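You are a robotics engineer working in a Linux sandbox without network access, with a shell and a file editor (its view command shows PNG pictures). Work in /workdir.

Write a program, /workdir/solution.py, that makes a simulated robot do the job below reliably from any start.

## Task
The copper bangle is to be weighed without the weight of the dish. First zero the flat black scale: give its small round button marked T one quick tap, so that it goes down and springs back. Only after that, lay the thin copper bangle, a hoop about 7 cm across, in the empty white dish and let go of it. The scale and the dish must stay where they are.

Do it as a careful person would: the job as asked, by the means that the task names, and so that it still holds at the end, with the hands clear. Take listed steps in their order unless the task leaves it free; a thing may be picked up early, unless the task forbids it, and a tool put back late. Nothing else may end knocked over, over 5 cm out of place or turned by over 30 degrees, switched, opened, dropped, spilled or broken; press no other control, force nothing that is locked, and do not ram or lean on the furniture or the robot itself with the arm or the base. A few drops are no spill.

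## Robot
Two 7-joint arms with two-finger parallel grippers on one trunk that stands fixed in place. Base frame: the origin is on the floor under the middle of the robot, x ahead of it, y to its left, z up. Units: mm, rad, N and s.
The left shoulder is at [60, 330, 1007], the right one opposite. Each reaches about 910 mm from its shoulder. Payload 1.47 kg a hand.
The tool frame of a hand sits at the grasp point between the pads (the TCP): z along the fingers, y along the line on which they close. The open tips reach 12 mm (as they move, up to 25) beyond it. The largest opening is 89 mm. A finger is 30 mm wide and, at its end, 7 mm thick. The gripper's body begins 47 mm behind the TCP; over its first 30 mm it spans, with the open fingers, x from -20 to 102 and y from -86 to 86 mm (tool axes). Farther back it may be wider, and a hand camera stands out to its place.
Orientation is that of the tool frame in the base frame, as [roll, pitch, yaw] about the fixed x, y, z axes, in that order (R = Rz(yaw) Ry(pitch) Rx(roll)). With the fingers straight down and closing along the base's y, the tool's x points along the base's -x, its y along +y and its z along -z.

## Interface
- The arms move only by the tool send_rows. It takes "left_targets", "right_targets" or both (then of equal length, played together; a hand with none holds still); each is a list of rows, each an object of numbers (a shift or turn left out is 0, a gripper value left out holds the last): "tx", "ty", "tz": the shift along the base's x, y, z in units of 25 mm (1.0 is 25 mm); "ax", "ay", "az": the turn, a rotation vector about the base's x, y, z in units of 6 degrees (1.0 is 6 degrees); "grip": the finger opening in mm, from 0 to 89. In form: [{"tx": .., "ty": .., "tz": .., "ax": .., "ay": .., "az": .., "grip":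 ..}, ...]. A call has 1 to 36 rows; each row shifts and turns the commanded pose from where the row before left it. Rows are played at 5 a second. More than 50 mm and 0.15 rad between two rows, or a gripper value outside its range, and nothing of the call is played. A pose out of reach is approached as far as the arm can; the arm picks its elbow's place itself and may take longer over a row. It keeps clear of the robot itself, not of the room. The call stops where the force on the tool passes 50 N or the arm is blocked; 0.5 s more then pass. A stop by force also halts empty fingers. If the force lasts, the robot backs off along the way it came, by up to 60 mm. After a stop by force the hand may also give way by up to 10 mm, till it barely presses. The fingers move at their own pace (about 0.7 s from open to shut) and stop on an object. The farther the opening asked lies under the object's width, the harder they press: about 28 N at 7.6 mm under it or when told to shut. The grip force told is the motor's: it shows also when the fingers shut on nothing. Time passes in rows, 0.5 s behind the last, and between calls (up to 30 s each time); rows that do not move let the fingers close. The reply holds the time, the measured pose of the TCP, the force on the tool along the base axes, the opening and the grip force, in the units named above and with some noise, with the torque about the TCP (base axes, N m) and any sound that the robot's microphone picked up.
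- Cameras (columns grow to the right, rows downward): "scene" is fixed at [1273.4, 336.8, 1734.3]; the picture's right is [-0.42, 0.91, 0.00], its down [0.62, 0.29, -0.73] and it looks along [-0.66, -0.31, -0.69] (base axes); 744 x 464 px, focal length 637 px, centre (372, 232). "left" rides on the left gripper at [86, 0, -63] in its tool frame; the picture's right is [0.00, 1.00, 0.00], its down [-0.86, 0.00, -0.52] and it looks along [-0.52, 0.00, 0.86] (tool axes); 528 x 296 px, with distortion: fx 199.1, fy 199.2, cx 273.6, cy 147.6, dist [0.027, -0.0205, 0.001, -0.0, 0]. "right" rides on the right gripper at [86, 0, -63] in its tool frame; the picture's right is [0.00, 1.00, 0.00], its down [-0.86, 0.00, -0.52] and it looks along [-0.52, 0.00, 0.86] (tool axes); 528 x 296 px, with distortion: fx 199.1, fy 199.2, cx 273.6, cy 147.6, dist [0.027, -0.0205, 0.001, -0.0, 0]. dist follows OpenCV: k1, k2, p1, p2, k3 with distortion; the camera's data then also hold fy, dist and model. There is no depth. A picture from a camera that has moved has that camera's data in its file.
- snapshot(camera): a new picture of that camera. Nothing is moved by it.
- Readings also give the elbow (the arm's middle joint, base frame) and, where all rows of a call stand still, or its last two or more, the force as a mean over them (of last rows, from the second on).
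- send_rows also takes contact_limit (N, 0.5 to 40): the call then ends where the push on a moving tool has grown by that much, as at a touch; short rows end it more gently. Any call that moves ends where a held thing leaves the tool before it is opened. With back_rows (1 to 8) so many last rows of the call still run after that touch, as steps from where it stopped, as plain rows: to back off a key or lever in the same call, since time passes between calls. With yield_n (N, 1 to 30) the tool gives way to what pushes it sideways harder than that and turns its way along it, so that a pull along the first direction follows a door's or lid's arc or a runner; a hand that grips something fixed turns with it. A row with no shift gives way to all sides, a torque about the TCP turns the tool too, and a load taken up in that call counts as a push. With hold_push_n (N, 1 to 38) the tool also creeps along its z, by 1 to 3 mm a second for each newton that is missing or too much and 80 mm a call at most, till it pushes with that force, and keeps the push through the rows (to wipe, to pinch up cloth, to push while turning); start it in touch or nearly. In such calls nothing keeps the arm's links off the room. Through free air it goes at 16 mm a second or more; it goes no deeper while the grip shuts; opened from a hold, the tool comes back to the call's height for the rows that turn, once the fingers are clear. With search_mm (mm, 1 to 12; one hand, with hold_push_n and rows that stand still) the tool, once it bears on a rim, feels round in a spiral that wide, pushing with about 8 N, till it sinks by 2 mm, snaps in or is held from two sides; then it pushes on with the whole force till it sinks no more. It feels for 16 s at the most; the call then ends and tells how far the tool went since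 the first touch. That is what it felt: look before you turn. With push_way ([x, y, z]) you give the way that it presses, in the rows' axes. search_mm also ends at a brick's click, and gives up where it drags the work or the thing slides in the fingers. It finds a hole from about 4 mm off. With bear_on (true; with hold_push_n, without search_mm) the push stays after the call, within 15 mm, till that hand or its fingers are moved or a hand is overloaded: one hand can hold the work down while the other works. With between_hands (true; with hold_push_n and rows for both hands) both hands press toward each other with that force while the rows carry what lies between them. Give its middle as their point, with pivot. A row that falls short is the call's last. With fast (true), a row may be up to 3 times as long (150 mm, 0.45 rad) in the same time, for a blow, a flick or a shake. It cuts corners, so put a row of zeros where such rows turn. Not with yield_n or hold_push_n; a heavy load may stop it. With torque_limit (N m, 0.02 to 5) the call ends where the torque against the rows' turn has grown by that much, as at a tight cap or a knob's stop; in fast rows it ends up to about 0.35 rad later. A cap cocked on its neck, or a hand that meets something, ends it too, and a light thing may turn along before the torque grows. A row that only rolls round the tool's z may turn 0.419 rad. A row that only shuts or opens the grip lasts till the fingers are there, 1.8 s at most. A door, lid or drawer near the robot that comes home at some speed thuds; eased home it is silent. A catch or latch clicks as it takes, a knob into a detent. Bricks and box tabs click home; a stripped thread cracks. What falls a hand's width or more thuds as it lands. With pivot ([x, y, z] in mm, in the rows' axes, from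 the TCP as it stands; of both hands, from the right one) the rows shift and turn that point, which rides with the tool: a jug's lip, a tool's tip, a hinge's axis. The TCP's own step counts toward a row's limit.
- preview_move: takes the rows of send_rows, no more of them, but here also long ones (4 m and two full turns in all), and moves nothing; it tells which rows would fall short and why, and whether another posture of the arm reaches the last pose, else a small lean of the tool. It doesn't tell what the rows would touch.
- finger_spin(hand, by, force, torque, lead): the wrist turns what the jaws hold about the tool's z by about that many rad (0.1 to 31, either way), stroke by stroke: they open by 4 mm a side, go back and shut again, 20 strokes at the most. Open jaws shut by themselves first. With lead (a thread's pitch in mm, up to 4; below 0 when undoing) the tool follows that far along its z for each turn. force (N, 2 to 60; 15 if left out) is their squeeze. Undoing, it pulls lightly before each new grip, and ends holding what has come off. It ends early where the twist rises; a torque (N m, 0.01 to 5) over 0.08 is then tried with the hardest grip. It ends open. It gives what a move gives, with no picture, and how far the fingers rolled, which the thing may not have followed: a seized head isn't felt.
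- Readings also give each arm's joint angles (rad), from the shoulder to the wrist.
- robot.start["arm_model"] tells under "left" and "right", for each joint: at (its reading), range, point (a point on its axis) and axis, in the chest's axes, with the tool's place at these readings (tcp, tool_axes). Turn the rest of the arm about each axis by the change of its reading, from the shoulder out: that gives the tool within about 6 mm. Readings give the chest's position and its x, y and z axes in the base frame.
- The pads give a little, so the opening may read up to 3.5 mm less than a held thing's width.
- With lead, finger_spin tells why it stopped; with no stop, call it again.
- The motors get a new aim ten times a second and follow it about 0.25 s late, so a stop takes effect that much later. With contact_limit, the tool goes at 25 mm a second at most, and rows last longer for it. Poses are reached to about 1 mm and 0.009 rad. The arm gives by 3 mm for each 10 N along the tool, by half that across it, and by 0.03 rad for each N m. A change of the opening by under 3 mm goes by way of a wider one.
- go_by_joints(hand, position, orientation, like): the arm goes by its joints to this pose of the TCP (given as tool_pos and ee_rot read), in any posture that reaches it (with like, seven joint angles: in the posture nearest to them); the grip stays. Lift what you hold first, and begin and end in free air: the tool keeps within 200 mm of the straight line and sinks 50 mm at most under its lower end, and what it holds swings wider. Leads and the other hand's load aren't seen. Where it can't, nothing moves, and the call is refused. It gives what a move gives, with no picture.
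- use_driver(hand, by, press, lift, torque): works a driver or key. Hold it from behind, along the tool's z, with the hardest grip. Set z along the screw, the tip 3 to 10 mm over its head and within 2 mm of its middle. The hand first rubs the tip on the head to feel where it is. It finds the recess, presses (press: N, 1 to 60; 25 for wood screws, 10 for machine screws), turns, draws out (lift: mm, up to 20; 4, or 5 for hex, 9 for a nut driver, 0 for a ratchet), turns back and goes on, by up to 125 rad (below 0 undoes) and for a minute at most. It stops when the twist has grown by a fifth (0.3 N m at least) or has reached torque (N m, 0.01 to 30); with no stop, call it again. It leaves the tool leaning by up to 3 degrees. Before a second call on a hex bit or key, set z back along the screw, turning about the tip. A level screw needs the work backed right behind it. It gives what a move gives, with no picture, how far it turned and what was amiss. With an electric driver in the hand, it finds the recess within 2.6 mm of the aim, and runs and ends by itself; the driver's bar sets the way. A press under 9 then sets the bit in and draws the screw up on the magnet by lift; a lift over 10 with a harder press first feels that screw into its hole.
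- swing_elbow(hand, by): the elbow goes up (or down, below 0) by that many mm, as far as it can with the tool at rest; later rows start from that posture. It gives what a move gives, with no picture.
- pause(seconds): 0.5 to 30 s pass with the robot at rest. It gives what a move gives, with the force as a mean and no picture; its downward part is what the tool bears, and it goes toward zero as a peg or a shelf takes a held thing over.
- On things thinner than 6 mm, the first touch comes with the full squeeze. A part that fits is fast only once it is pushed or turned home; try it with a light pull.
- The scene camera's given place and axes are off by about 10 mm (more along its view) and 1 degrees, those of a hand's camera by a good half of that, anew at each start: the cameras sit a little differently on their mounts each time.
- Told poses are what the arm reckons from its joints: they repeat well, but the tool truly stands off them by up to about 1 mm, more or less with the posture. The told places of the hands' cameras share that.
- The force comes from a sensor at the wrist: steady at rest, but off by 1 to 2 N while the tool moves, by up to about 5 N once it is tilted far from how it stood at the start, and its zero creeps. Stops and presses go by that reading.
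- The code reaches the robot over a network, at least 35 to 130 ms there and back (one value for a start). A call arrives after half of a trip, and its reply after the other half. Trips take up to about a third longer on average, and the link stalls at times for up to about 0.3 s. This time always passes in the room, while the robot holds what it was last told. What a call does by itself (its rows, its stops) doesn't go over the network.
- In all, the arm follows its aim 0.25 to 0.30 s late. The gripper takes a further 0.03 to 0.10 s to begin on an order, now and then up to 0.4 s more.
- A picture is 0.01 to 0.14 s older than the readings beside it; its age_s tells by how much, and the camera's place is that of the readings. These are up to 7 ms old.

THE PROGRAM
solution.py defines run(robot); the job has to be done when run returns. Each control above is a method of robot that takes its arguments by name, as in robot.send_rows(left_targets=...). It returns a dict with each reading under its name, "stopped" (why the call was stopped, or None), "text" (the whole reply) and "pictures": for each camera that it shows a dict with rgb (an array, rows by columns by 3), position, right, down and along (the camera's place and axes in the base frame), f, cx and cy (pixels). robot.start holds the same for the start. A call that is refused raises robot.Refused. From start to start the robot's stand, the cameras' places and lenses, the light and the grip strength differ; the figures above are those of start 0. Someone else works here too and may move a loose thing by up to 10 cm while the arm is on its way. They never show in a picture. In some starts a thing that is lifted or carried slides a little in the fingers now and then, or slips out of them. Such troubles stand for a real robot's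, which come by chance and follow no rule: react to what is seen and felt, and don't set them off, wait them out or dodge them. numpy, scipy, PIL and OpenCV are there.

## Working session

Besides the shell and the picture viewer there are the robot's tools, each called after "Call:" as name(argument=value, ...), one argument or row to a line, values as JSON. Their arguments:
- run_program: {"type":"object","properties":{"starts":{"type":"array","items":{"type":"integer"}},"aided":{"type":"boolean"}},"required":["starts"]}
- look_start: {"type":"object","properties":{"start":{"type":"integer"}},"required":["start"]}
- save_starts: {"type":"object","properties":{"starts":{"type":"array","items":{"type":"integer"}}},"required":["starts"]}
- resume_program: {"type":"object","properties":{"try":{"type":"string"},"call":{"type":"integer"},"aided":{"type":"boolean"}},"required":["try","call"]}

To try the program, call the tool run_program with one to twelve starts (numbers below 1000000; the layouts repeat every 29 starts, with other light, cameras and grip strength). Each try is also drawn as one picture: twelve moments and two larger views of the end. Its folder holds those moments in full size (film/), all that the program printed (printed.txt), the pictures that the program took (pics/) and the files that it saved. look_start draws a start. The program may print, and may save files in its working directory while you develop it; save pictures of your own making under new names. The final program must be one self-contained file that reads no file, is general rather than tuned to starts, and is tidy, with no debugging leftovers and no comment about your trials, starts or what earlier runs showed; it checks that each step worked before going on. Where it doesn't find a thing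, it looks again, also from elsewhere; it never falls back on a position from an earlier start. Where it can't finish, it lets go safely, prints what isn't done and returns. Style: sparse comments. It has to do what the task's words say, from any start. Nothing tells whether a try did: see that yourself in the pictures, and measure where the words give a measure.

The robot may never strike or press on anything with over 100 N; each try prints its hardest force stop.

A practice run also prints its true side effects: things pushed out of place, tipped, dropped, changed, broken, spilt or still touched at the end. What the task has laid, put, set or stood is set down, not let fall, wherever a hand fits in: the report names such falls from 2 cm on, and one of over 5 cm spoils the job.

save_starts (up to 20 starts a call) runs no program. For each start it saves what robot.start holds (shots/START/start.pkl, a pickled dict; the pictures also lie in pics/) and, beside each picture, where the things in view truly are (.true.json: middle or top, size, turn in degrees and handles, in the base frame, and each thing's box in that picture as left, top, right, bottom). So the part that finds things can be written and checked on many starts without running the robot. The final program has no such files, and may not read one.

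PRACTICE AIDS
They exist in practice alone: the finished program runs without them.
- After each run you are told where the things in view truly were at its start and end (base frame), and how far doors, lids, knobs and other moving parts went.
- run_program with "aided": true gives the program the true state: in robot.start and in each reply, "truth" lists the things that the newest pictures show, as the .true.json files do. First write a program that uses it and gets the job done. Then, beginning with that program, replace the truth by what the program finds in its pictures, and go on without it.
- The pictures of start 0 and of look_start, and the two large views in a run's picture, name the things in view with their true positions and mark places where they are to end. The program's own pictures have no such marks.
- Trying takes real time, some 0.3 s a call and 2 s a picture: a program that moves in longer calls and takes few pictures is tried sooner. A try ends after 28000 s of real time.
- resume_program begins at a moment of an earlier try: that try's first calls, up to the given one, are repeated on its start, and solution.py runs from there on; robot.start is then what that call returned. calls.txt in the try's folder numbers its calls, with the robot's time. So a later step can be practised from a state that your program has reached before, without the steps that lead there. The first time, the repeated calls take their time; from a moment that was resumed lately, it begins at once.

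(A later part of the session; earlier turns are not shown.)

Call:
run_program(
  starts=[25,28,30,32,37],
  aided=true,
)

```text
start 25: the program ran to its end; ended at 167 s after 104 calls; force stops 0; side effects: none; picture: runs/016_start25/film.png
truly, at the start (base frame, mm): bench scale tare button middle [584.0, -225.0, 769.0], slid to -0.0 (shut 0.0, open 2.0); copper bangle middle [597.0, 250.0, 756.0], turned -90.0 degrees; trinket dish top [698.0, -170.0, 775.0], turned -90.0 degrees; bench scale middle [670.0, -170.0, 759.0], turned -90.0 degrees; trinket dish middle [698.0, -170.0, 779.0], turned -90.0 degrees; green stone pendant middle [581.0, 185.0, 759.0], turned -90.0 degrees; drop charm middle [577.0, 163.0, 756.0], turned -90.0 degrees; turquoise shell pendant middle [580.0, 132.0, 757.0], turned -90.0 degrees; jewellery brush middle [840.0, -240.0, 767.0], turned -90.0 degrees; dolphin charm middle [586.0, 153.0, 756.0], turned -90.0 degrees; lapis sun pendant middle [585.0, 23.0, 758.0], turned -90.0 degrees; turquoise wrapped pendant middle [822.0, -323.0, 754.0], turned -90.0 degrees; shell charm middle [602.0, 148.0, 756.0], turned -90.0 degrees; linen liner middle [602.0, 150.0, 753.0], turned -90.0 degrees; seahorse charm middle [609.0, 158.0, 758.0], turned -90.0 degrees; malachite sun pendant middle [585.0, 78.0, 758.0], turned -90.0 degrees
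truly, at the end (base frame, mm): bench scale tare button middle [584.0, -225.0, 769.0], slid to -0.0 (shut 0.0, open 2.0); copper bangle middle [708.0, -177.0, 785.0], turned 96.0 degrees; trinket dish top [698.0, -170.0, 775.0], turned -90.0 degrees; bench scale middle [670.0, -170.0, 759.0], turned -90.0 degrees; trinket dish middle [698.0, -170.0, 779.0], turned -90.0 degrees; beaded ring earring middle [584.0, 378.0, 752.0], turned -90.0 degrees; linen liner middle [603.0, 252.0, 754.0], turned -90.0 degrees; copper sun necklace middle [691.0, 334.0, 753.0], turned -90.0 degrees; green stone pendant middle [581.0, 185.0, 759.0], turned -90.0 degrees; drop charm middle [577.0, 163.0, 756.0], turned -90.0 degrees; wide plain copper ring middle [677.0, 251.0, 765.0], turned -90.0 degrees; lapis pendant middle [622.0, 182.0, 758.0], turned -90.0 degrees; dolphin charm middle [586.0, 153.0, 756.0], turned -90.0 degrees; seahorse charm middle [609.0, 158.0, 758.0], turned -90.0 degrees; turquoise shell pendant middle [580.0, 132.0, 757.0], turned -90.0 degrees; linen liner middle [602.0, 150.0, 753.0], turned -90.0 degrees
truly, parts that move: bench scale tare button slides from 0 (shut) to 2 (open) mm: -0 at the start, -0 to -0 on the way, -0 at the end
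FAULT drop1.5
The scale is zeroed and the bangle lies in the dish.

start 28: the program ran to its end; ended at 137 s after 80 calls; force stops 0; side effects: none; picture: runs/016_start28/film.png
truly, at the start (base frame, mm): bench scale tare button middle [584.0, -225.0, 769.0], slid to -0.0 (shut 0.0, open 2.0); copper bangle middle [597.0, 250.0, 756.0], turned -90.0 degrees; trinket dish top [698.0, -170.0, 775.0], turned -90.0 degrees; bench scale middle [670.0, -170.0, 759.0], turned -90.0 degrees; trinket dish middle [698.0, -170.0, 779.0], turned -90.0 degrees; turquoise shell pendant middle [580.0, 132.0, 757.0], turned -90.0 degrees; green stone pendant middle [581.0, 185.0, 759.0], turned -90.0 degrees; dolphin charm middle [586.0, 153.0, 756.0], turned -90.0 degrees; malachite sun pendant middle [585.0, 78.0, 758.0], turned -90.0 degrees; linen liner middle [602.0, 150.0, 753.0], turned -90.0 degrees; seahorse charm middle [609.0, 158.0, 758.0], turned -90.0 degrees; copper sun charm middle [616.0, 135.0, 758.0], turned -90.0 degrees; lapis sun pendant middle [585.0, 23.0, 758.0], turned -90.0 degrees; fish bead middle [626.0, 112.0, 757.0], turned -90.0 degrees; linen liner middle [602.0, 48.0, 754.0], turned -90.0 degrees; lapis pendant middle [622.0, 182.0, 758.0], turned -90.0 degrees
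truly, at the end (base frame, mm): bench scale tare button middle [584.0, -225.0, 769.0], slid to -0.0 (shut 0.0, open 2.0); copper bangle middle [696.0, -168.0, 777.0], turned 157.0 degrees; trinket dish top [695.0, -167.0, 775.0], turned -89.0 degrees; bench scale middle [670.0, -170.0, 759.0], turned -90.0 degrees; trinket dish middle [695.0, -167.0, 779.0], turned -89.0 degrees; beaded ring earring middle [583.0, 405.0, 752.0], turned -90.0 degrees; beaded ring earring middle [584.0, 378.0, 752.0], turned -90.0 degrees; fluted hoop earring middle [586.0, 460.0, 751.0], turned -90.0 degrees; fluted hoop earring middle [588.0, 491.0, 751.0], turned -90.0 degrees; wire heart earring middle [634.0, 368.0, 753.0], turned -90.0 degrees; wire heart earring middle [633.0, 403.0, 752.0], turned -90.0 degrees; rose quartz earring middle [643.0, 455.0, 754.0], turned -90.0 degrees; linen liner middle [603.0, 253.0, 754.0], turned -90.0 degrees; rose quartz earring middle [636.0, 508.0, 754.0], turned -90.0 degrees; copper sun necklace middle [691.0, 334.0, 753.0], turned -90.0 degrees; green stone pendant middle [581.0, 185.0, 759.0], turned -90.0 degrees
truly, parts that move: bench scale tare button slides from 0 (shut) to 2 (open) mm: -0 at the start, -0 to -0 on the way, -0 at the end
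FAULT drop2.5
The scale is zeroed and the bangle lies in the dish.

start 30: the program ran to its end; ended at 130 s after 79 calls; force stops 0; side effects: none; picture: runs/016_start30/film.png
truly, at the start (base frame, mm): bench scale tare button middle [584.0, -175.0, 769.0], slid to -0.0 (shut 0.0, open 2.0); copper bangle middle [597.0, 300.0, 756.0], turned -90.0 degrees; trinket dish top [698.0, -120.0, 775.0], turned -90.0 degrees; bench scale middle [670.0, -120.0, 759.0], turned -90.0 degrees; trinket dish middle [698.0, -120.0, 779.0], turned -90.0 degrees; green stone pendant middle [581.0, 235.0, 759.0], turned -90.0 degrees; turquoise shell pendant middle [580.0, 182.0, 757.0], turned -90.0 degrees; dolphin charm middle [586.0, 203.0, 756.0], turned -90.0 degrees; malachite sun pendant middle [585.0, 128.0, 758.0], turned -90.0 degrees; linen liner middle [602.0, 200.0, 753.0], turned -90.0 degrees; seahorse charm middle [609.0, 208.0, 758.0], turned -90.0 degrees; copper sun charm middle [616.0, 185.0, 758.0], turned -90.0 degrees; lapis pendant middle [622.0, 232.0, 758.0], turned -90.0 degrees; linen liner middle [602.0, 302.0, 754.0], turned -90.0 degrees; fish bead middle [626.0, 162.0, 757.0], turned -90.0 degrees; lapis sun pendant middle [585.0, 73.0, 758.0], turned -90.0 degrees
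truly, at the end (base frame, mm): bench scale tare button middle [584.0, -175.0, 769.0], slid to -0.0 (shut 0.0, open 2.0); copper bangle middle [697.0, -120.0, 777.0], turned 107.0 degrees; trinket dish top [696.0, -119.0, 775.0], turned -90.0 degrees; bench scale middle [670.0, -120.0, 759.0], turned -90.0 degrees; trinket dish middle [696.0, -119.0, 779.0], turned -90.0 degrees; beaded ring earring middle [584.0, 428.0, 752.0], turned -90.0 degrees; beaded ring earring middle [583.0, 455.0, 752.0], turned -90.0 degrees; fluted hoop earring middle [586.0, 510.0, 751.0], turned -90.0 degrees; linen liner middle [601.0, 301.0, 754.0], turned -90.0 degrees; wire heart earring middle [634.0, 418.0, 753.0], turned -90.0 degrees; fluted hoop earring middle [588.0, 541.0, 751.0], turned -90.0 degrees; green stone pendant middle [582.0, 234.0, 759.0], turned -90.0 degrees; wire heart earring middle [633.0, 453.0, 752.0], turned -90.0 degrees; copper sun necklace middle [691.0, 384.0, 753.0], turned -90.0 degrees; rose quartz earring middle [643.0, 505.0, 754.0], turned -90.0 degrees; dolphin charm middle [587.0, 202.0, 756.0], turned -90.0 degrees
truly, parts that move: bench scale tare button slides from 0 (shut) to 2 (open) mm: -0 at the start, -0 to -0 on the way, -0 at the end
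FAULT drop3.8
The scale is zeroed and the bangle lies in the dish.

start 32: the program ran to its end; ended at 189 s after 112 calls; force stops 0; side effects: none; picture: runs/016_start32/film.png
truly, at the start (base frame, mm): bench scale tare button middle [584.0, -225.0, 769.0], slid to -0.0 (shut 0.0, open 2.0); copper bangle middle [597.0, 250.0, 756.0], turned -90.0 degrees; trinket dish top [698.0, -170.0, 775.0], turned -90.0 degrees; bench scale middle [670.0, -170.0, 759.0], turned -90.0 degrees; trinket dish middle [698.0, -170.0, 779.0], turned -90.0 degrees; turquoise shell pendant middle [580.0, 132.0, 757.0], turned -90.0 degrees; drop charm middle [577.0, 163.0, 756.0], turned -90.0 degrees; green stone pendant middle [581.0, 185.0, 759.0], turned -90.0 degrees; dolphin charm middle [586.0, 153.0, 756.0], turned -90.0 degrees; malachite sun pendant middle [585.0, 78.0, 758.0], turned -90.0 degrees; shell charm middle [602.0, 148.0, 756.0], turned -90.0 degrees; linen liner middle [602.0, 150.0, 753.0], turned -90.0 degrees; seahorse charm middle [609.0, 158.0, 758.0], turned -90.0 degrees; copper sun charm middle [616.0, 135.0, 758.0], turned -90.0 degrees; lapis pendant middle [622.0, 182.0, 758.0], turned -90.0 degrees; fish bead middle [626.0, 112.0, 757.0], turned -90.0 degrees
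truly, at the end (base frame, mm): bench scale tare button middle [584.0, -225.0, 769.0], slid to -0.0 (shut 0.0, open 2.0); copper bangle middle [695.0, -196.0, 777.0], turned 104.0 degrees; trinket dish top [693.0, -199.0, 775.0], turned -91.0 degrees; bench scale middle [670.0, -170.0, 759.0], turned -90.0 degrees; trinket dish middle [693.0, -199.0, 779.0], turned -91.0 degrees; beaded ring earring middle [583.0, 405.0, 752.0], turned -90.0 degrees; beaded ring earring middle [584.0, 378.0, 752.0], turned -90.0 degrees; fluted hoop earring middle [586.0, 460.0, 751.0], turned -90.0 degrees; fluted hoop earring middle [588.0, 491.0, 751.0], turned -90.0 degrees; wire heart earring middle [634.0, 368.0, 753.0], turned -90.0 degrees; wire heart earring middle [633.0, 403.0, 752.0], turned -90.0 degrees; rose quartz earring middle [643.0, 455.0, 754.0], turned -90.0 degrees; linen liner middle [601.0, 252.0, 754.0], turned -90.0 degrees; rose quartz earring middle [636.0, 508.0, 754.0], turned -90.0 degrees; copper sun necklace middle [691.0, 334.0, 753.0], turned -90.0 degrees; green stone pendant middle [581.0, 185.0, 759.0], turned -90.0 degrees
truly, parts that move: bench scale tare button slides from 0 (shut) to 2 (open) mm: -0 at the start, -0 to -0 on the way, -0 at the end
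FAULT drop4.55
The scale is zeroed and the bangle lies in the dish.

start 37: the program ran to its end; ended at 157 s after 86 calls; force stops 0; side effects: none; picture: runs/016_start37/film.png
truly, at the start (base frame, mm): bench scale tare button middle [534.0, -275.0, 769.0], slid to -0.0 (shut 0.0, open 2.0); copper bangle middle [547.0, 200.0, 756.0], turned -90.0 degrees; trinket dish top [648.0, -220.0, 775.0], turned -90.0 degrees; bench scale middle [620.0, -220.0, 759.0], turned -90.0 degrees; trinket dish middle [648.0, -220.0, 779.0], turned -90.0 degrees; turquoise shell pendant middle [530.0, 82.0, 757.0], turned -90.0 degrees; green stone pendant middle [531.0, 135.0, 759.0], turned -90.0 degrees; dolphin charm middle [536.0, 103.0, 756.0], turned -90.0 degrees; malachite sun pendant middle [535.0, 28.0, 758.0], turned -90.0 degrees; shell charm middle [552.0, 98.0, 756.0], turned -90.0 degrees; linen liner middle [552.0, 100.0, 753.0], turned -90.0 degrees; seahorse charm middle [559.0, 108.0, 758.0], turned -90.0 degrees; copper sun charm middle [566.0, 85.0, 758.0], turned -90.0 degrees; lapis pendant middle [572.0, 132.0, 758.0], turned -90.0 degrees; fish bead middle [576.0, 62.0, 757.0], turned -90.0 degrees; lapis sun pendant middle [535.0, -27.0, 758.0], turned -90.0 degrees
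truly, at the end (base frame, mm): bench scale tare button middle [534.0, -275.0, 769.0], slid to -0.0 (shut 0.0, open 2.0); copper bangle middle [646.0, -219.0, 777.0], turned -106.0 degrees; trinket dish top [645.0, -220.0, 775.0], turned -89.0 degrees; bench scale middle [620.0, -220.0, 759.0], turned -90.0 degrees; trinket dish middle [645.0, -220.0, 779.0], turned -89.0 degrees; beaded ring earring middle [533.0, 355.0, 752.0], turned -90.0 degrees; beaded ring earring middle [534.0, 328.0, 752.0], turned -90.0 degrees; copper sun necklace middle [641.0, 284.0, 753.0], turned -90.0 degrees; linen liner middle [553.0, 203.0, 754.0], turned -90.0 degrees; wide plain copper ring middle [627.0, 201.0, 765.0], turned -90.0 degrees; green stone pendant middle [531.0, 135.0, 759.0], turned -90.0 degrees; jasper copper ring middle [640.0, 225.0, 757.0], turned -90.0 degrees; drop charm middle [527.0, 113.0, 756.0], turned -90.0 degrees; lapis pendant middle [572.0, 132.0, 758.0], turned -90.0 degrees; amethyst copper ring middle [647.0, 198.0, 757.0], turned -90.0 degrees
truly, parts that move: bench scale tare button slides from 0 (shut) to 2 (open) mm: -0 at the start, -0 to -0 on the way, -0 at the end
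FAULT drop4.5
The scale is zeroed and the bangle lies in the dish.
```

```bash
cd /workdir && cat lg.sh; cat src/z_dev.py; ls runs/016_start25 runs/016_start25/film; cat runs/016_start25/log.txt 2>/dev/null | cut -c1-200 | tail -90
```

```text
#!/bin/bash
for d in runs/$1_*; do echo "== $d $(cat $d/printed.txt | tail -1 | cut -c1-100)"; grep -E "${2:-tap|calibrate|pinch|fit_hoop|sees_it|REFUSED|left the|thud|short}" $d/log.txt | cut -c1-${3:-120} | sed 's/ [0-9.]*s$//' | tr '\n' '|'; echo; done


# ---- development hooks ----
import pickle as _pk, time as _tm
np.set_printoptions(precision=1, suppress=True, linewidth=200)
_LOG = open('log.txt', 'w'); _SH = []
def _log(*a): _LOG.write(' '.join(map(str, a)) + '\n'); _LOG.flush()
def _fmt(r):
    if isinstance(r, (tuple, list)): return '(' + ' '.join(_fmt(x) for x in r[:3]) + ')'
    if isinstance(r, (float, np.floating)): return '%.2f' % r
    return str(r)
def _wrap(owner, name, extra=None):
    f = owner[name] if isinstance(owner, dict) else getattr(owner, name)
    def g(*a, **k):
        t = _tm.process_time(); r = f(*a, **k)
        _log(' ', name, _fmt(r)[:230], extra(a, k) if extra else '', '%.1fs' % (_tm.process_time() - t)); return r
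    owner.__setitem__(name, g) if isinstance(owner, dict) else setattr(owner, name, g)
for _n in 'search_scale search_hoop fit_hoop locate_dish text_length find_button fit_hold'.split(): _wrap(globals(), _n)
for _n in 'calibrate fit_scale'.split(): _wrap(globals(), _n, lambda a, k: 'mount %s' % a[0][0].mount)
for _n in 'laying_pose pinch tap'.split(): _wrap(Hand, _n, lambda a, k: a[1] if len(a) == 2 else '')
for _n in 'pick sees_it_laid shows_zero'.split(): _wrap(Job, _n)
class _Spy:
    def __init__(s, r): s.r = r; s.start = r.start; s.Refused = r.Refused; s.last = r.start; s.n = 0
    def __getattr__(s, name):
        def f(**k):
            s.n += 1
            try: r = getattr(s.r, name)(**k)
            except s.Refused as e: _log(s.n, name, 'REFUSED', e); raise
            if name == 'snapshot':
                c = k['camera']; tr = [t for t in r.get('truth') or [] if 'centre' in t]
                _SH.append(dict(cam=c, pic=r['pictures'][c], truth=tr, read={a: b for a, b in s.last.items() if a not in ('pictures', 'truth', 'arm_model')}))
                _log(s.n, 'snap', len(_SH) - 1, c, [(t['name'][:13], t['centre'], t.get('tilt')) for t in tr if t['name'] in ('copper bangle', 'trinket dish')])
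                return r
            s.last = r; h = k.get('hand') or ('left' if 'left_targets' in k else 'right')
            extra = [l[:130] for l in r['text'].split('\n') if not l.startswith(('t:', 'left_', 'right_', 'chest', 'left joints', 'right joints'))]
            _log(s.n, name[:2], h[0], r['t'], r[h + '_tool_pos'], r[h + '_force'], r[h + '_gripper_width'], extra or '')
            return r
        return f
_run = run
def run(robot):
    try: _run(_Spy(robot))
    finally: _pk.dump(_SH, open('shots.pkl', 'wb'))
runs/016_start25:
calls.txt
film
film.png
log.txt
pics
printed.txt
shots.pkl
solution.py

runs/016_start25/film:
00_0s.png
01_11s.png
02_26s.png
03_42s.png
04_57s.png
05_70s.png
06_82s.png
07_95s.png
08_109s.png
09_131s.png
10_151s.png
11_167s.png
46 se l 71.8 [626.5, 268.3, 831.9] [0.0, -0.4, 0.1] 0.0 
47 se l 73.4 [639.3, 163.6, 832.0] [-0.1, -0.3, 0.0] 0.0 
48 se l 74.8 [639.2, 163.4, 930.2] [0.1, -0.4, -0.2] 0.0 
49 go l 77.6 [625.3, 140.5, 930.2] [0.0, 0.1, 0.2] 0.0 
50 snap 16 left [('copper bangle', [606.0, 254.0, 756.0], 0), ('trinket dish', [698.0, -170.0, 779.0], 0)]
  search_hoop ((0.90 [586.8 162.3 776.9 -12.  -20.8]) (0.78 [606.8 252.3 752.9  24.    0. ]) (0.76 [600.8 130.3 782.9  32.9 -19. ]))  0.2s
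51 se l 79.2 [580.8, 142.9, 850.6] [0.2, -0.4, 0.3] 0.0 
52 snap 17 left [('copper bangle', [606.0, 254.0, 756.0], 0), ('trinket dish', [698.0, -170.0, 779.0], 0)]
53 se l 82.1 [565.7, 161.7, 840.6] [0.0, -0.4, 0.1] 0.0 
54 snap 18 left [('copper bangle', [606.0, 254.0, 756.0], 0), ('trinket dish', [698.0, -170.0, 779.0], 0)]
55 se l 85.2 [579.1, 181.8, 866.1] [0.3, 0.0, 0.3] 0.0 
56 snap 19 left [('copper bangle', [606.0, 254.0, 756.0], 0), ('trinket dish', [698.0, -170.0, 779.0], 0)]
57 se l 88.4 [602.3, 175.3, 841.2] [-0.3, -0.4, -0.4] 0.0 
58 snap 20 left [('copper bangle', [606.0, 254.0, 756.0], 0), ('trinket dish', [698.0, -170.0, 779.0], 0)]
  calibrate None mount [-2.1 -2.1 -1.5 -0.3 -0.1 -0.4] 0.3s
  search_hoop ((0.52 [582.8 114.3 749.9  10.4  -6. ]) (0.51 [586.8 158.3 755.9 -12.   20.8]) (0.50 [624.8 120.3 752.9  32.9  19. ]))  0.3s
  fit_hoop ([584.9 112.5 746.6   9.4 -14.8] 0.17)  0.1s
59 se l 90.4 [602.5, 175.4, 928.6] [-0.5, -0.3, -0.9] 0.0 
60 go l 95.4 [599.1, 257.3, 929.6] [0.0, -0.2, 0.8] 0.0 
61 snap 21 left [('copper bangle', [606.0, 254.0, 756.0], 0), ('trinket dish', [698.0, -170.0, 779.0], 0)]
  search_hoop ((0.99 [605.9 252.4 752.9   0.  -12. ]) (0.70 [683.9 132.4 764.9  24.    0. ]) (0.67 [661.9 162.4 746.9  32.9 -19. ]))  0.3s
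62 se l 97.0 [603.0, 232.3, 850.1] [0.1, 0.2, 0.0] 0.0 
63 snap 22 left [('copper bangle', [606.0, 254.0, 756.0], 0), ('trinket dish', [698.0, -170.0, 779.0], 0)]
64 se l 100.0 [585.0, 247.4, 841.5] [-0.2, -0.2, 0.0] 0.0 
65 snap 23 left [('copper bangle', [606.0, 254.0, 756.0], 0), ('trinket dish', [698.0, -170.0, 779.0], 0)]
66 se l 103.1 [595.2, 270.8, 867.2] [0.2, -0.1, 0.4] 0.0 
67 snap 24 left [('copper bangle', [606.0, 254.0, 756.0], 0), ('trinket dish', [698.0, -170.0, 779.0], 0)]
68 se l 106.2 [620.8, 269.0, 841.9] [-0.4, -0.4, -0.3] 0.0 
69 snap 25 left [('copper bangle', [606.0, 254.0, 756.0], 0), ('trinket dish', [698.0, -170.0, 779.0], 0)]
  calibrate None mount [-1.8 -1.  -2.6 -0.2 -0.2 -0.1] 0.3s
  search_hoop ((0.88 [605.9 254.4 755.9   0.    0. ]) (0.30 [623.9 228.4 758.9  20.8 -12. ]) (0.29 [587.9 218.4 770.9  32.9 -19. ]))  0.3s
  fit_hoop ([605.9 253.1 756.5   0.9  -1.1] 0.91)  0.2s
70 se l 108.9 [630.7, 229.6, 831.4] [-0.2, 0.0, 0.1] 20.0 
71 snap 26 left [('copper bangle', [606.0, 254.0, 756.0], 0), ('trinket dish', [698.0, -170.0, 779.0], 0)]
  fit_hoop ([606.3 252.7 756.4   0.8  -1.1] 0.79)  0.1s
72 se l 112.7 [630.7, 230.0, 789.4] [-0.3, -0.2, 0.3] 20.0 
73 se l 116.0 [630.8, 229.9, 779.6] [-0.2, 0.0, 0.7] 20.0 ["stopped in row 14 (left hand): the force on the tool changed by as much as was asked; the commanded pose now lies on the row's lin"]
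74 se l 116.8 [630.8, 229.9, 779.5] [-0.5, 0.1, 2.1] 20.0 
75 se l 118.1 [631.0, 229.4, 779.4] [0.7, 0.7, 2.6] 8.4 
  pinch True [629.5 229.5 756.6] 0.0s
  pick True  0.7s
76 se l 119.8 [630.5, 229.1, 827.5] [-0.1, -0.2, 0.3] 8.4 
77 snap 27 left [('copper bangle', [607.0, 251.0, 805.0], 0), ('trinket dish', [698.0, -170.0, 779.0], 0)]
  fit_hold [-0.1  1. ]  0.1s
  laying_pose [ 677.5 -153.3  804.4  232.   -10.5  -13.4]  0.0s
78 se l 122.0 [642.2, 133.6, 831.5] [-0.5, -0.4, -0.1] 8.4 
79 snap 28 left [('copper bangle', [612.0, 130.0, 808.0], 4), ('trinket dish', [698.0, -170.0, 779.0], 0)]
  fit_hold [-2.   4.7]  0.1s
  laying_pose [ 677.9 -153.5  804.4  232.   -10.5  -13.4]  0.1s
80 se l 124.2 [655.3, 38.2, 834.6] [0.3, -0.2, -0.3] 8.4 
81 snap 29 left [('copper bangle', [637.0, 11.0, 812.0], 9), ('trinket dish', [698.0, -170.0, 779.0], 0)]
  fit_hold [-1.2  4.3]  0.1s
  laying_pose [ 677.7 -153.4  804.4  232.   -10.5  -13.4]  0.1s
82 se l 126.5 [666.7, -58.3, 834.3] [0.1, -0.8, 0.0] 8.4 
83 snap 30 left [('copper bangle', [674.0, -93.0, 818.0], 14), ('trinket dish', [698.0, -170.0, 779.0], 0)]
  fit_hold [-0.7  5. ]  0.1s
  locate_dish ([ 698.5 -169.4  789.8] 1.00)  0.1s
  laying_pose [ 677.1 -152.7  804.4  232.    -9.9  -12.6]  0.1s
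84 se l 128.9 [677.4, -153.5, 831.6] [-0.1, 0.0, -0.3] 8.4 
85 snap 31 left [('copper bangle', [708.0, -176.0, 818.0], 13), ('trinket dish', [698.0, -170.0, 779.0], 0)]
  fit_hold [2.4 4.1]  0.0s
  locate_dish ([ 698.5 -170.3  789.6] 1.00)  0.0s
  laying_pose [ 677.3 -153.8  804.4  231.9  -10.5  -13.4]  0.1s
86 se l 131.2 [677.6, -154.9, 812.7] [-0.3, -0.3, -0.2] 8.4 
87 se l 133.5 [677.4, -154.8, 804.6] [-0.3, -0.4, 0.1] 8.4 
88 se l 134.9 [678.2, -155.6, 805.5] [-0.2, -0.2, -0.1] 14.4 
89 se l 136.9 [664.6, -145.2, 862.5] [-0.6, -0.3, -0.2] 14.4 
90 snap 32 left [('copper bangle', [708.0, -177.0, 785.0], 13), ('trinket dish', [698.0, -170.0, 779.0], 0)]
  locate_dish ([ 698.5 -169.8  790.3] 1.00)  0.1s
  search_hoop ((0.50 [ 714.5 -191.8  777.9    0.     0. ]) (0.17 [ 678.5 -155.8  777.9    0.     0. ]) (0.09 [ 710.5 -153.8  777.9    0.     0. ]))  0.0s
  fit_hoop ([ 713.1 -191.2  777.9    0.1   -1.5] 0.69)  0.1s
  sees_it_laid False  0.2s
91 se l 139.8 [623.6, -113.4, 1067.5] [-0.7, -0.6, 0.1] 14.4 
92 go l 145.8 [400.7, 400.5, 1068.8] [0.1, -0.6, 0.3] 14.4 
93 go r 151.0 [705.9, -181.7, 930.6] [0.2, -0.3, 0.3] 0.0 
94 snap 33 right [('copper bangle', [708.0, -177.0, 785.0], 13), ('trinket dish', [698.0, -170.0, 779.0], 0)]
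  search_hoop ((1.00 [ 709.5 -175.3  776.9  -10.4   -6. ]) (0.41 [ 591.5 -173.3  782.9    0.   -24. ]) (0.37 [ 645.5 -165.3  776.9  -10.4   -6. ]))  0.3s
95 se r 152.7 [704.2, -155.5, 850.9] [-0.2, -0.7, 0.7] 0.0 
96 snap 34 right [('copper bangle', [708.0, -177.0, 785.0], 13), ('trinket dish', [698.0, -170.0, 779.0], 0)]
97 se r 155.6 [687.5, -173.1, 841.3] [0.3, -0.2, 0.3] 0.0 
98 snap 35 right [('copper bangle', [708.0, -177.0, 785.0], 13), ('trinket dish', [698.0, -170.0, 779.0], 0)]
99 se r 158.8 [699.5, -194.6, 865.7] [0.1, -0.2, -0.2] 0.0 
100 snap 36 right [('copper bangle', [708.0, -177.0, 785.0], 13), ('trinket dish', [698.0, -170.0, 779.0], 0)]
101 se r 161.9 [713.3, -193.5, 840.8] [-0.1, -0.7, -0.2] 0.0 
102 snap 37 right [('copper bangle', [708.0, -177.0, 785.0], 13), ('trinket dish', [698.0, -170.0, 779.0], 0)]
  calibrate None mount [-5.7  5.6 -7.6  0.5 -0.8  0.9] 0.3s
  search_hoop ((0.81 [ 709.5 -179.3  782.9   -6.   -10.4]) (0.19 [ 739.5 -127.3  764.9  -38.     0. ]) (0.16 [ 665.5 -225.3  776.9   24.     0. ]))  0.3s
  fit_hoop ([ 709.4 -177.2  783.8   -7.3   -8.5] 0.91)  0.2s
103 se r 164.6 [672.6, -202.2, 995.9] [-0.4, 0.2, -0.7] 0.0 
104 go r 167.2 [399.8, -400.2, 996.7] [0.3, 0.0, 0.2] 0.0 
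```

View /workdir/runs/016_start25/film.png

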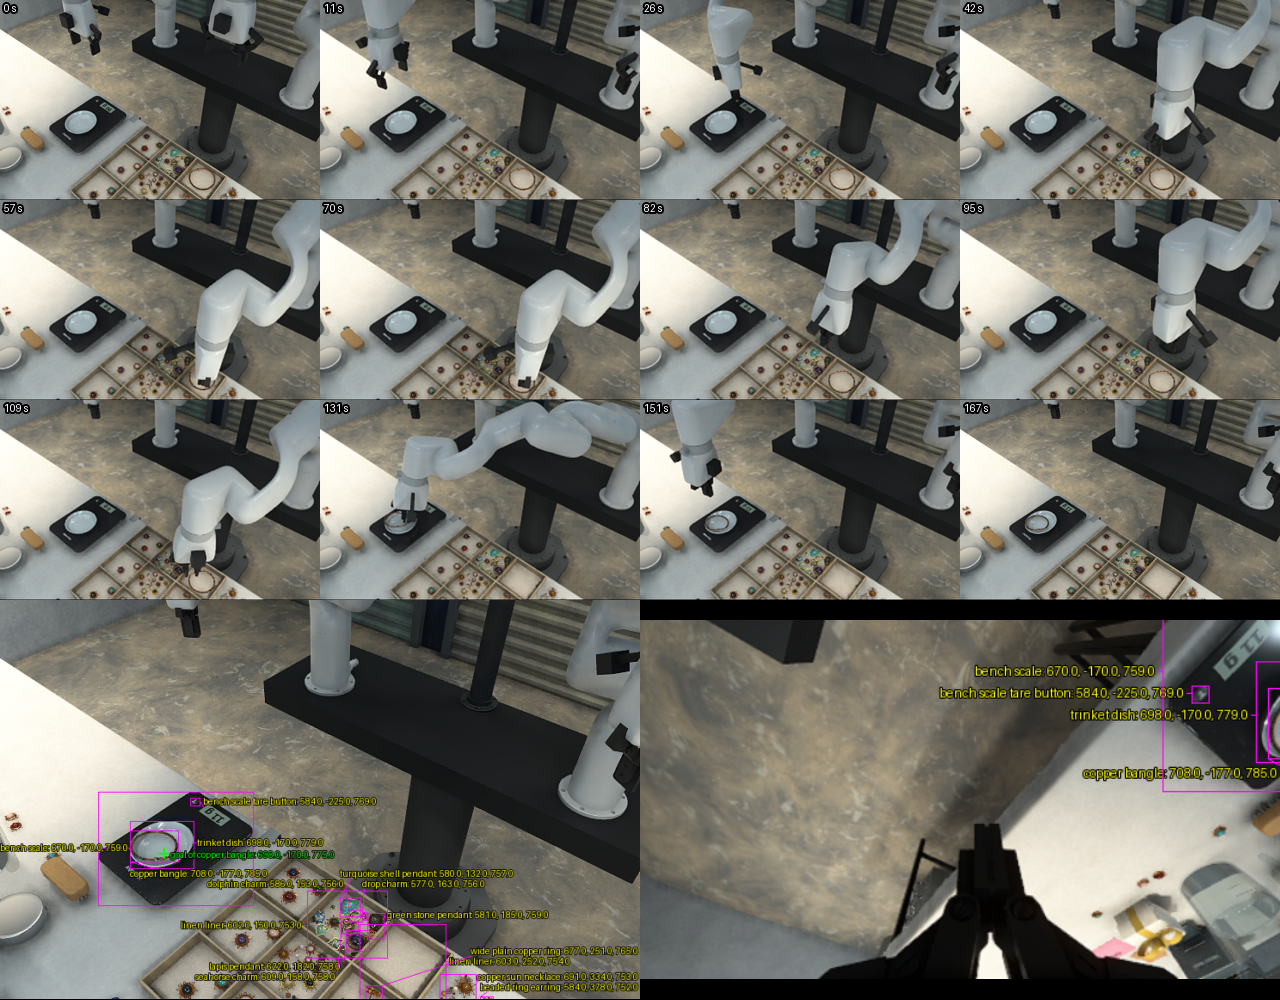

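```bash
cd /workdir && for d in runs/01[0-6]_*; do echo "$d | $(grep -E 'fit_hold' $d/log.txt | tail -1 | cut -c3-40) | $(grep -E 'laying_pose' $d/log.txt | tail -1 | cut -c15-70) | $(grep -E 'locate_dish' $d/log.txt | tail -1 | cut -c15-45) | $(grep -E ' snap ' $d/log.txt | tail -1 | sed 's/.*copper bangle//' | cut -c1-90)"; done; grep -n "def laying_pose" -A 22 runs/011_start*/solution.py | head -26
```

```text
runs/010_start1040 | fit_hold [ 0.4 -3.3]  0.1s | [ 676.3 -153.3  803.9  231.9   -9.9  -12.6]  0.1s | ([ 696.3 -168.9  789. ] 1.00)   | 54 snap 20 left []
runs/010_start10949 | fit_hold [ 1.6 -2.6]  0.1s | [ 677.8 -105.8  804.2  234.8   -5.8   -8.2]  0.1s | ([ 698.  -120.   786.9] 1.00)   | 54 snap 20 left []
runs/010_start2141 | fit_hold [ 5.5 -3.5]  0.1s | [ 677.5 -152.5  804.3  232.   -10.5  -13.4]  0.1s | ([ 699.3 -169.1  788.9] 1.00)   | 54 snap 20 left []
runs/010_start3242 | fit_hold [11.5 -1.9]  0.0s | [ 625.5 -149.1  812.9  229.7   -4.5   -5.3]  0.1s | ([ 649.3 -169.2  790. ] 1.00)   | 54 snap 20 left []
runs/010_start4343 | fit_hold [ 0.4 -2.7]  0.0s | [ 676.7 -153.4  803.8  231.9   -9.9  -12.6]  0.1s | ([ 697.3 -169.1  788.5] 1.00)   | 54 snap 20 left []
runs/010_start5444 | fit_hold [ 5.1 -2.3]  0.1s | [ 628.  -151.2  807.1  229.7   -5.8   -6.9]  0.1s | ([ 648.2 -167.1  790.1] 1.00)   | 54 snap 20 left []
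runs/010_start6545 | fit_hold [ 0.5 -2.9]  0.1s | [ 677.2 -152.4  804.6  232.    -9.9  -12.6]  0.1s | ([ 699.5 -169.   789.8] 1.00)   | 54 snap 20 left []
runs/010_start7646 | fit_hold [ 4.1 -1.5]  0.1s | [ 627.2 -153.5  807.   229.6   -5.2   -6.1]  0.1s | ([ 646.9 -169.7  788.7] 1.00)   | 55 snap 20 left []
runs/010_start8747 | fit_hold [-0.2 -2.5]  0.1s | [ 676.6 -153.5  804.5  231.9   -9.9  -12.6]  0.1s | ([ 695.8 -168.1  789. ] 1.00)   | 54 snap 20 left []
runs/010_start9848 | fit_hold [-1.4  3.3]  0.1s | [ 630.  -153.7  803.5  229.7   -5.2   -6.1]  0.1s | ([ 648.5 -169.   787.6] 1.00)   | 54 snap 20 left []
runs/011_start120001 | fit_hold [ 0.6 -2.4]  0.1s | [ 676.8 -152.2  804.7  232.    -9.9  -12.6]  0.1s | ([ 697.8 -167.9  790.6] 1.00)   | 54 snap 20 left []
runs/011_start130002 | fit_hold [ 1.2 -2.7]  0.1s | [ 676.9 -153.   804.9  231.9   -9.9  -12.6]  0.1s | ([ 698.  -169.1  790.5] 1.00)   | 54 snap 20 left []
runs/011_start140003 | fit_hold [ 3.9 -3.2]  0.0s | [ 677.9 -152.2  804.4  232.   -10.5  -13.4]  0.1s | ([ 697.6 -166.9  789.6] 1.00)   | 54 snap 20 left []
runs/011_start150004 | fit_hold [ 0.6 -2.8]  0.1s | [ 678.4 -104.1  804.5  234.9   -5.7   -8.2]  0.0s | ([ 698.6 -118.1  789.2] 1.00)   | 54 snap 20 left []
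runs/011_start160005 | fit_hold [ 0.8 -3.1]  0.1s | [ 629.6 -200.6  804.7  227.   -10.2  -11. ]  0.1s | ([ 648.8 -218.4  791.1] 1.00)   | 54 snap 20 left []
runs/011_start170006 | fit_hold [ 1.3 -3.6]  0.1s | [ 628.3 -200.3  804.3  227.   -10.2  -11. ]  0.1s | ([ 646.6 -216.5  790.5] 1.00)   | 54 snap 20 left []
runs/011_start2900 | fit_hold [ 0.4 -3.9]  0.1s | [ 628.3 -201.2  804.5  226.9  -10.2  -11. ]  0.1s | ([ 646.8 -218.9  789.4] 1.00)   | 54 snap 20 left []
runs/011_start29000 | fit_hold [ 2.3 -3.8]  0.1s | [ 629.3 -201.6  804.2  227.   -10.2  -11. ]  0.1s | ([ 648.8 -219.3  790.2] 1.00)   | 54 snap 20 left []
runs/011_start58008 | fit_hold [ 0.8 -1.8]  0.1s | [ 628.8 -202.5  804.5  226.9  -10.3  -11. ]  0.1s | ([ 647.8 -220.   790. ] 1.00)   | 54 snap 20 left []
runs/011_start5808 | fit_hold [ 6.9 -2.1]  0.1s | [ 628.6 -203.2  804.3  226.8  -10.3  -10.9]  0.1s | ([ 648.5 -221.5  788.2] 1.00)   | 54 snap 20 left []
runs/011_start87012 | fit_hold [ 3.8 -3.1]  0.0s | [ 628.  -200.9  804.6  226.9  -10.2  -11. ]  0.1s | ([ 646.9 -218.1  789.9] 1.00)   | 54 snap 20 left []
runs/011_start8712 | fit_hold [ 0.9 -2.9]  0.0s | [ 628.9 -200.9  804.5  227.   -10.2  -11. ]  0.1s | ([ 647.5 -218.3  788.8] 1.00)   | 54 snap 20 left []
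runs/012_start23 | fit_hold [ 1.7 -2.9]  0.1s | [ 628.7 -154.8  805.   229.6   -5.2   -6.1]  0.0s | ([ 647.4 -169.4  787.5] 1.00)   | ', [650.0, -170.0, 777.0], 0), ('trinket dish', [647.0, -169.0, 779.0], 0)]
runs/012_start24 | fit_hold [ 0.9 -2.1]  0.0s | [ 676.2 -152.3  804.6  232.    -9.9  -12.6]  0.0s | ([ 695.1 -166.8  789.3] 1.00)   | ', [698.0, -169.0, 777.0], 0), ('trinket dish', [696.0, -168.0, 779.0], 0)]
runs/012_start25 | fit_hold [-1.7 29.1]  0.1s | [ 672.9 -149.3  810.8  232.    -9.2  -11.8]  0.1s | ([ 695.9 -167.4  790.6] 1.00)   | ', [697.0, -167.0, 777.0], 0), ('trinket dish', [696.0, -168.0, 779.0], 0)]
runs/012_start26 | fit_hold [7.2 0.1]  0.1s | [ 676.4 -153.3  804.6  231.9   -9.9  -12.6]  0.1s | ([ 695.4 -168.   789. ] 1.00)   | ', [696.0, -169.0, 777.0], 0), ('trinket dish', [696.0, -168.0, 779.0], 0)]
runs/012_start27 | fit_hold [ 3.3 -2.5]  0.0s | [ 677.8 -151.2  804.6  232.1   -9.8  -12.6]  0.0s | ([ 696.7 -165.3  789.8] 1.00)   | ', [696.0, -169.0, 777.0], 0), ('trinket dish', [696.0, -168.0, 779.0], 0)]
runs/012_start28 | fit_hold [ 0.3 -3.1]  0.0s | [ 677.8 -151.3  803.9  232.1   -9.8  -12.6]  0.1s | ([ 697.8 -166.4  789.1] 1.00)   | ', [698.0, -171.0, 777.0], 0), ('trinket dish', [697.0, -169.0, 779.0], 0)]
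runs/012_start29 | fit_hold [ 1.8 -3.8]  0.1s | [ 628.3 -201.6  804.   226.9  -10.2  -11. ]  0.1s |  | ', [614.0, -68.0, 766.0], 25), ('trinket dish', [648.0, -220.0, 779.0], 0)]
runs/012_start30 | fit_hold [3.2 1.4]  0.1s | [ 669.7 -128.7  811.9  -71.7   -1.3    3.8]  0.1s | ([ 692.4 -119.9  788.5] 0.89)   | ', [694.0, -119.0, 777.0], 0), ('trinket dish', [693.0, -121.0, 779.0], 0)]
runs/012_start31 | fit_hold [ 9.2 14.3]  0.0s | [ 616.6 -178.8  812.2  -74.7    1.8   -6.8]  0.1s | ([ 641.9 -170.2  790.1] 0.78)   | ', [645.0, -170.0, 777.0], 0), ('trinket dish', [644.0, -171.0, 779.0], 0)]
runs/012_start32 | fit_hold [10.9 -1.2]  0.1s | [ 668.5 -170.7  813.7  -75.3    0.8   -2.9]  0.1s | ([ 698.5 -163.2  789.1] 0.86)   | ', [699.0, -165.0, 777.0], 0), ('trinket dish', [698.0, -165.0, 779.0], 0)]
runs/012_start33 | fit_hold [ 1.  -2.9]  0.1s | [ 628.2 -203.4  804.6  226.8  -10.3  -10.9]  0.1s |  | ', [603.0, -183.0, 816.0], 15), ('trinket dish', [648.0, -220.0, 779.0], 0)]
runs/012_start34 | fit_hold [ 0.1 -2.7]  0.1s | [ 678.4 -105.7  803.3  234.8   -5.8   -8.2]  0.1s | ([ 698.7 -119.3  789.5] 1.00)   | ', [701.0, -121.0, 777.0], 0), ('trinket dish', [698.0, -120.0, 779.0], 0)]
runs/013_start23 | fit_hold [ 3.6 -2. ]  0.0s | [ 628.9 -154.4  804.9  229.6   -7.1   -8.4]  0.1s | ([ 648.4 -170.8  789.7] 1.00)   | ', [650.0, -170.0, 777.0], 0), ('trinket dish', [648.0, -170.0, 779.0], 0)]
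runs/013_start29 | fit_hold [26.1 -1.6]  0.1s | [ 613.  -224.8  805.2  -79.2    5.6  -29.5]  0.1s | ([ 642.3 -217.6  790.1] 1.00)   | ', [647.0, -218.0, 777.0], 0), ('trinket dish', [644.0, -219.0, 779.0], 0)]
runs/013_start30 | fit_hold [ 5.5 -2.3]  0.1s | [ 672.  -128.5  803.8  -71.8    4.1  -12.3]  0.1s | ([ 692.  -121.9  789.1] 0.87)   | ', [695.0, -123.0, 777.0], 0), ('trinket dish', [693.0, -122.0, 779.0], 0)]
runs/013_start31 | fit_hold [21.3 -9.8]  0.1s | [ 614.6 -177.6  806.3  -74.7    7.4  -27. ]  0.1s | ([ 642.7 -169.1  790.1] 0.96)   | ', [646.0, -167.0, 777.0], 0), ('trinket dish', [645.0, -169.0, 779.0], 0)]
runs/013_start35 | fit_hold [18.   5.9]  0.0s | [ 624.5 -149.2  805.3  229.7  -16.2  -19.1]  0.1s | ([ 645.9 -167.2  788.3] 1.00)   | ', [647.0, -171.0, 777.0], 0), ('trinket dish', [646.0, -169.0, 779.0], 0)]
runs/013_start36 | fit_hold [ 1.1 -3.3]  0.1s | [ 676.4 -155.3  804.   231.8  -10.5  -13.4]  0.1s |  | ', [622.0, 156.0, 761.0], 4), ('trinket dish', [698.0, -170.0, 779.0], 0)]
runs/013_start37 | fit_hold [21.8  9.2]  0.0s | [ 636.8 -225.5  805.7  -79.6    5.   -27.5]  0.1s | ([ 666.3 -219.4  789.9] 0.82)   | ', [669.0, -220.0, 777.0], 0), ('trinket dish', [668.0, -221.0, 779.0], 0)]
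runs/013_start38 | fit_hold [ 1.4 -3.4]  0.1s | [ 677.5 -103.7  805.5  234.9   -5.7   -8.2]  0.1s | ([ 697.1 -117.6  790.3] 1.00)   | ', [699.0, -120.0, 777.0], 0), ('trinket dish', [697.0, -120.0, 779.0], 0)]
runs/013_start39 | fit_hold [-0.1 -2.2]  0.1s | [ 628.8 -153.9  804.1  229.6   -5.2   -6.1]  0.1s | ([ 646.6 -168.6  788.9] 1.00)   | ', [649.0, -170.0, 777.0], 0), ('trinket dish', [647.0, -169.0, 779.0], 0)]
runs/014_start24 | fit_hold [ 1.5 -1.8]  0.0s | [ 675.6 -151.2  804.6  232.    -9.9  -12.6]  0.1s | ([ 696.5 -167.6  787.3] 0.81)   | ', [700.0, -171.0, 777.0], 0), ('trinket dish', [698.0, -170.0, 779.0], 0)]
runs/014_start26 | fit_hold [-4.1  1.2]  0.1s | [ 676.7 -153.4  804.9  231.9   -9.9  -12.6]  0.1s | ([ 696.7 -169.1  790.4] 1.00)   | ', [698.0, -171.0, 777.0], 0), ('trinket dish', [696.0, -169.0, 779.0], 0)]
runs/014_start28 | fit_hold [12.8 -0.1]  0.1s | [ 675.2 -150.1  804.2  232.   -12.3  -15.8]  0.1s | ([ 696.3 -166.5  788.9] 1.00)   | ', [697.0, -169.0, 777.0], 0), ('trinket dish', [696.0, -169.0, 779.0], 0)]
runs/014_start29 | fit_hold [ 0.9 -1.4]  0.0s | [ 630.5 -198.7  804.6  227.2  -10.2  -11. ]  0.1s | ([ 649.7 -216.5  789.6] 0.82)   | ', [649.0, -218.0, 777.0], 0), ('trinket dish', [648.0, -220.0, 779.0], 0)]
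runs/014_start32 | fit_hold [15.2  1. ]  0.1s | [ 663.3 -175.9  806.1  -75.7    5.   -19.4]  0.1s | ([ 691.8 -168.1  790.4] 0.95)   | ', [693.0, -170.0, 777.0], 0), ('trinket dish', [692.0, -170.0, 779.0], 0)]
runs/014_start37 | fit_hold [24.1 10.9]  0.0s | [ 613.5 -225.2  806.   -79.1    5.8  -30.4]  0.1s | ([ 642.  -217.6  791.4] 1.00)   | ', [645.0, -219.0, 777.0], 0), ('trinket dish', [645.0, -220.0, 779.0], 0)]
runs/015_start25 | fit_hold [30.3 20.7]  0.0s | [ 667.5 -149.4  805.4  232.   -23.4  -29.9]  0.0s | ([ 692.2 -166.9  789.7] 0.86)   | ', [693.0, -168.0, 777.0], 180), ('trinket dish', [692.0, -168.0, 779.0], 0)]
runs/015_start26 | fit_hold [12.2 -3.8]  0.1s | [ 669.4 -167.8  804.8  -75.1    4.9  -18.4]  0.0s | ([ 694.  -161.4  792.1] 0.96)   | ', [697.0, -162.0, 777.0], 0), ('trinket dish', [695.0, -162.0, 779.0], 0)]
runs/015_start27 | fit_hold [-0.3  2.1]  0.0s | [ 677.8 -150.6  805.1  232.1   -9.8  -12.6]  0.0s | ([ 698.6 -166.   790.5] 1.00)   | ', [699.0, -171.0, 777.0], 0), ('trinket dish', [697.0, -169.0, 779.0], 0)]
runs/015_start28 | fit_hold [14.2 -1.9]  0.1s | [ 664.5 -185.8  804.2  -76.6    4.9  -20.4]  0.1s | ([ 690.3 -179.5  788. ] 0.94)   | ', [690.0, -177.0, 777.0], 0), ('trinket dish', [691.0, -179.0, 779.0], 0)]
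runs/015_start30 | fit_hold [22.1 17.8]  0.0s | [ 665.5 -132.4  805.5  -71.7    9.7  -29.4]  0.0s | ([ 694.4 -122.3  788.5] 0.99)   | ', [702.0, -110.0, 785.0], 13), ('trinket dish', [696.0, -122.0, 779.0], 0)]
runs/015_start32 | fit_hold [ 4.4 26.6]  0.0s | [ 661.8 -181.9  812.2  -76.1    3.6  -14.6]  0.0s | ([ 692.4 -174.   790.4] 0.82)   | ', [693.0, -162.0, 785.0], 14), ('trinket dish', [692.0, -176.0, 779.0], 0)]
runs/015_start37 | fit_hold [17.7 -0.9]  0.1s | [ 612.  -206.5  804.9  -77.4    5.2  -23.4]  0.1s | ([ 640.3 -200.1  790.4] 0.99)   | ', [644.0, -200.0, 777.0], 0), ('trinket dish', [642.0, -202.0, 779.0], 0)]
runs/016_start25 | fit_hold [2.4 4.1]  0.0s | [ 677.3 -153.8  804.4  231.9  -10.5  -13.4]  0.1s | ([ 698.5 -169.8  790.3] 1.00)   | ', [708.0, -177.0, 785.0], 13), ('trinket dish', [698.0, -170.0, 779.0], 0)]
runs/016_start28 | fit_hold [ 3.9 -2.6]  0.0s | [ 677.  -151.3  804.5  232.    -9.8  -12.6]  0.1s | ([ 695.  -164.5  788.8] 1.00)   | ', [696.0, -168.0, 777.0], 0), ('trinket dish', [695.0, -167.0, 779.0], 0)]
runs/016_start30 | fit_hold [15.   1.2]  0.0s | [ 673.1 -101.   805.3  234.9  -11.5  -16.4]  0.1s | ([ 696.  -116.8  789.9] 1.00)   | ', [697.0, -120.0, 777.0], 0), ('trinket dish', [696.0, -119.0, 779.0], 0)]
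runs/016_start32 | fit_hold [24.5  2.7]  0.1s | [ 663.3 -203.2  806.1  -78.1    6.   -28.4]  0.1s | ([ 692.  -196.7  791.2] 0.84)   | ', [695.0, -196.0, 777.0], 0), ('trinket dish', [693.0, -199.0, 779.0], 0)]
runs/016_start37 | fit_hold [27.9 10.8]  0.0s | [ 612.7 -226.2  805.1  -79.2    6.4  -33.4]  0.1s | ([ 642.8 -217.7  790.8] 1.00)   | ', [646.0, -219.0, 777.0], 0), ('trinket dish', [645.0, -220.0, 779.0], 0)]
runs/011_start120001/solution.py:621:    def laying_pose(self, hold, rim):
runs/011_start120001/solution.py-622-        """The pose in reach that holds the hoop lowest in the dish, just clear of it."""
runs/011_start120001/solution.py-623-        away = self.away(rim)
runs/011_start120001/solution.py-624-        options = []
runs/011_start120001/solution.py-625-        for lean in range(-30, 41):
runs/011_start120001/solution.py-626-            pose = self.pose(rim, away - 90, leaning(away, lean))
runs/011_start120001/solution.py-627-            tool = tool_axes(pose)
runs/011_start120001/solution.py-628-            centre = tool @ held_outline(hold)[0].mean(axis=0)
runs/011_start120001/solution.py-629-            points = underside(hold, tool) - centre
runs/011_start120001/solution.py-630-            for offset in np.arange(-12, 13, 1.0)[:, None] * heading(away):
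runs/011_start120001/solution.py-631-                radii = np.linalg.norm((points + offset)[:, :2], axis=1)
runs/011_start120001/solution.py-632-                ground = np.interp(radii, [DISH_FLAT, DISH_RADIUS - 2], [0, DISH_DEPTH])
runs/011_start120001/solution.py-633-                height = np.max(ground - points[:, 2]) + 2
runs/011_start120001/solution.py-634-                tcp = rim + offset + (height - DISH_DEPTH) * UP - centre
runs/011_start120001/solution.py-635-                options.append((height, np.r_[tcp, pose[3:]]))
runs/011_start120001/solution.py-636-        for _, pose in sorted(options, key=lambda option: option[0]):
runs/011_start120001/solution.py-637-            if self.spare_reach(raised(pose, 30), pose[4:]) > 5:
runs/011_start120001/solution.py-638-                return pose
runs/011_start120001/solution.py-639-        raise Unfinished("the dish is out of reach")
runs/011_start120001/solution.py-640-
runs/011_start120001/solution.py-641-
runs/011_start120001/solution.py-642-class Job:
runs/011_start120001/solution.py-643-    def __init__(self, robot):
--
runs/011_start130002/solution.py:621:    def laying_pose(self, hold, rim):
runs/011_start130002/solution.py-622-        """The pose in reach that holds the hoop lowest in the dish, just clear of it."""
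```

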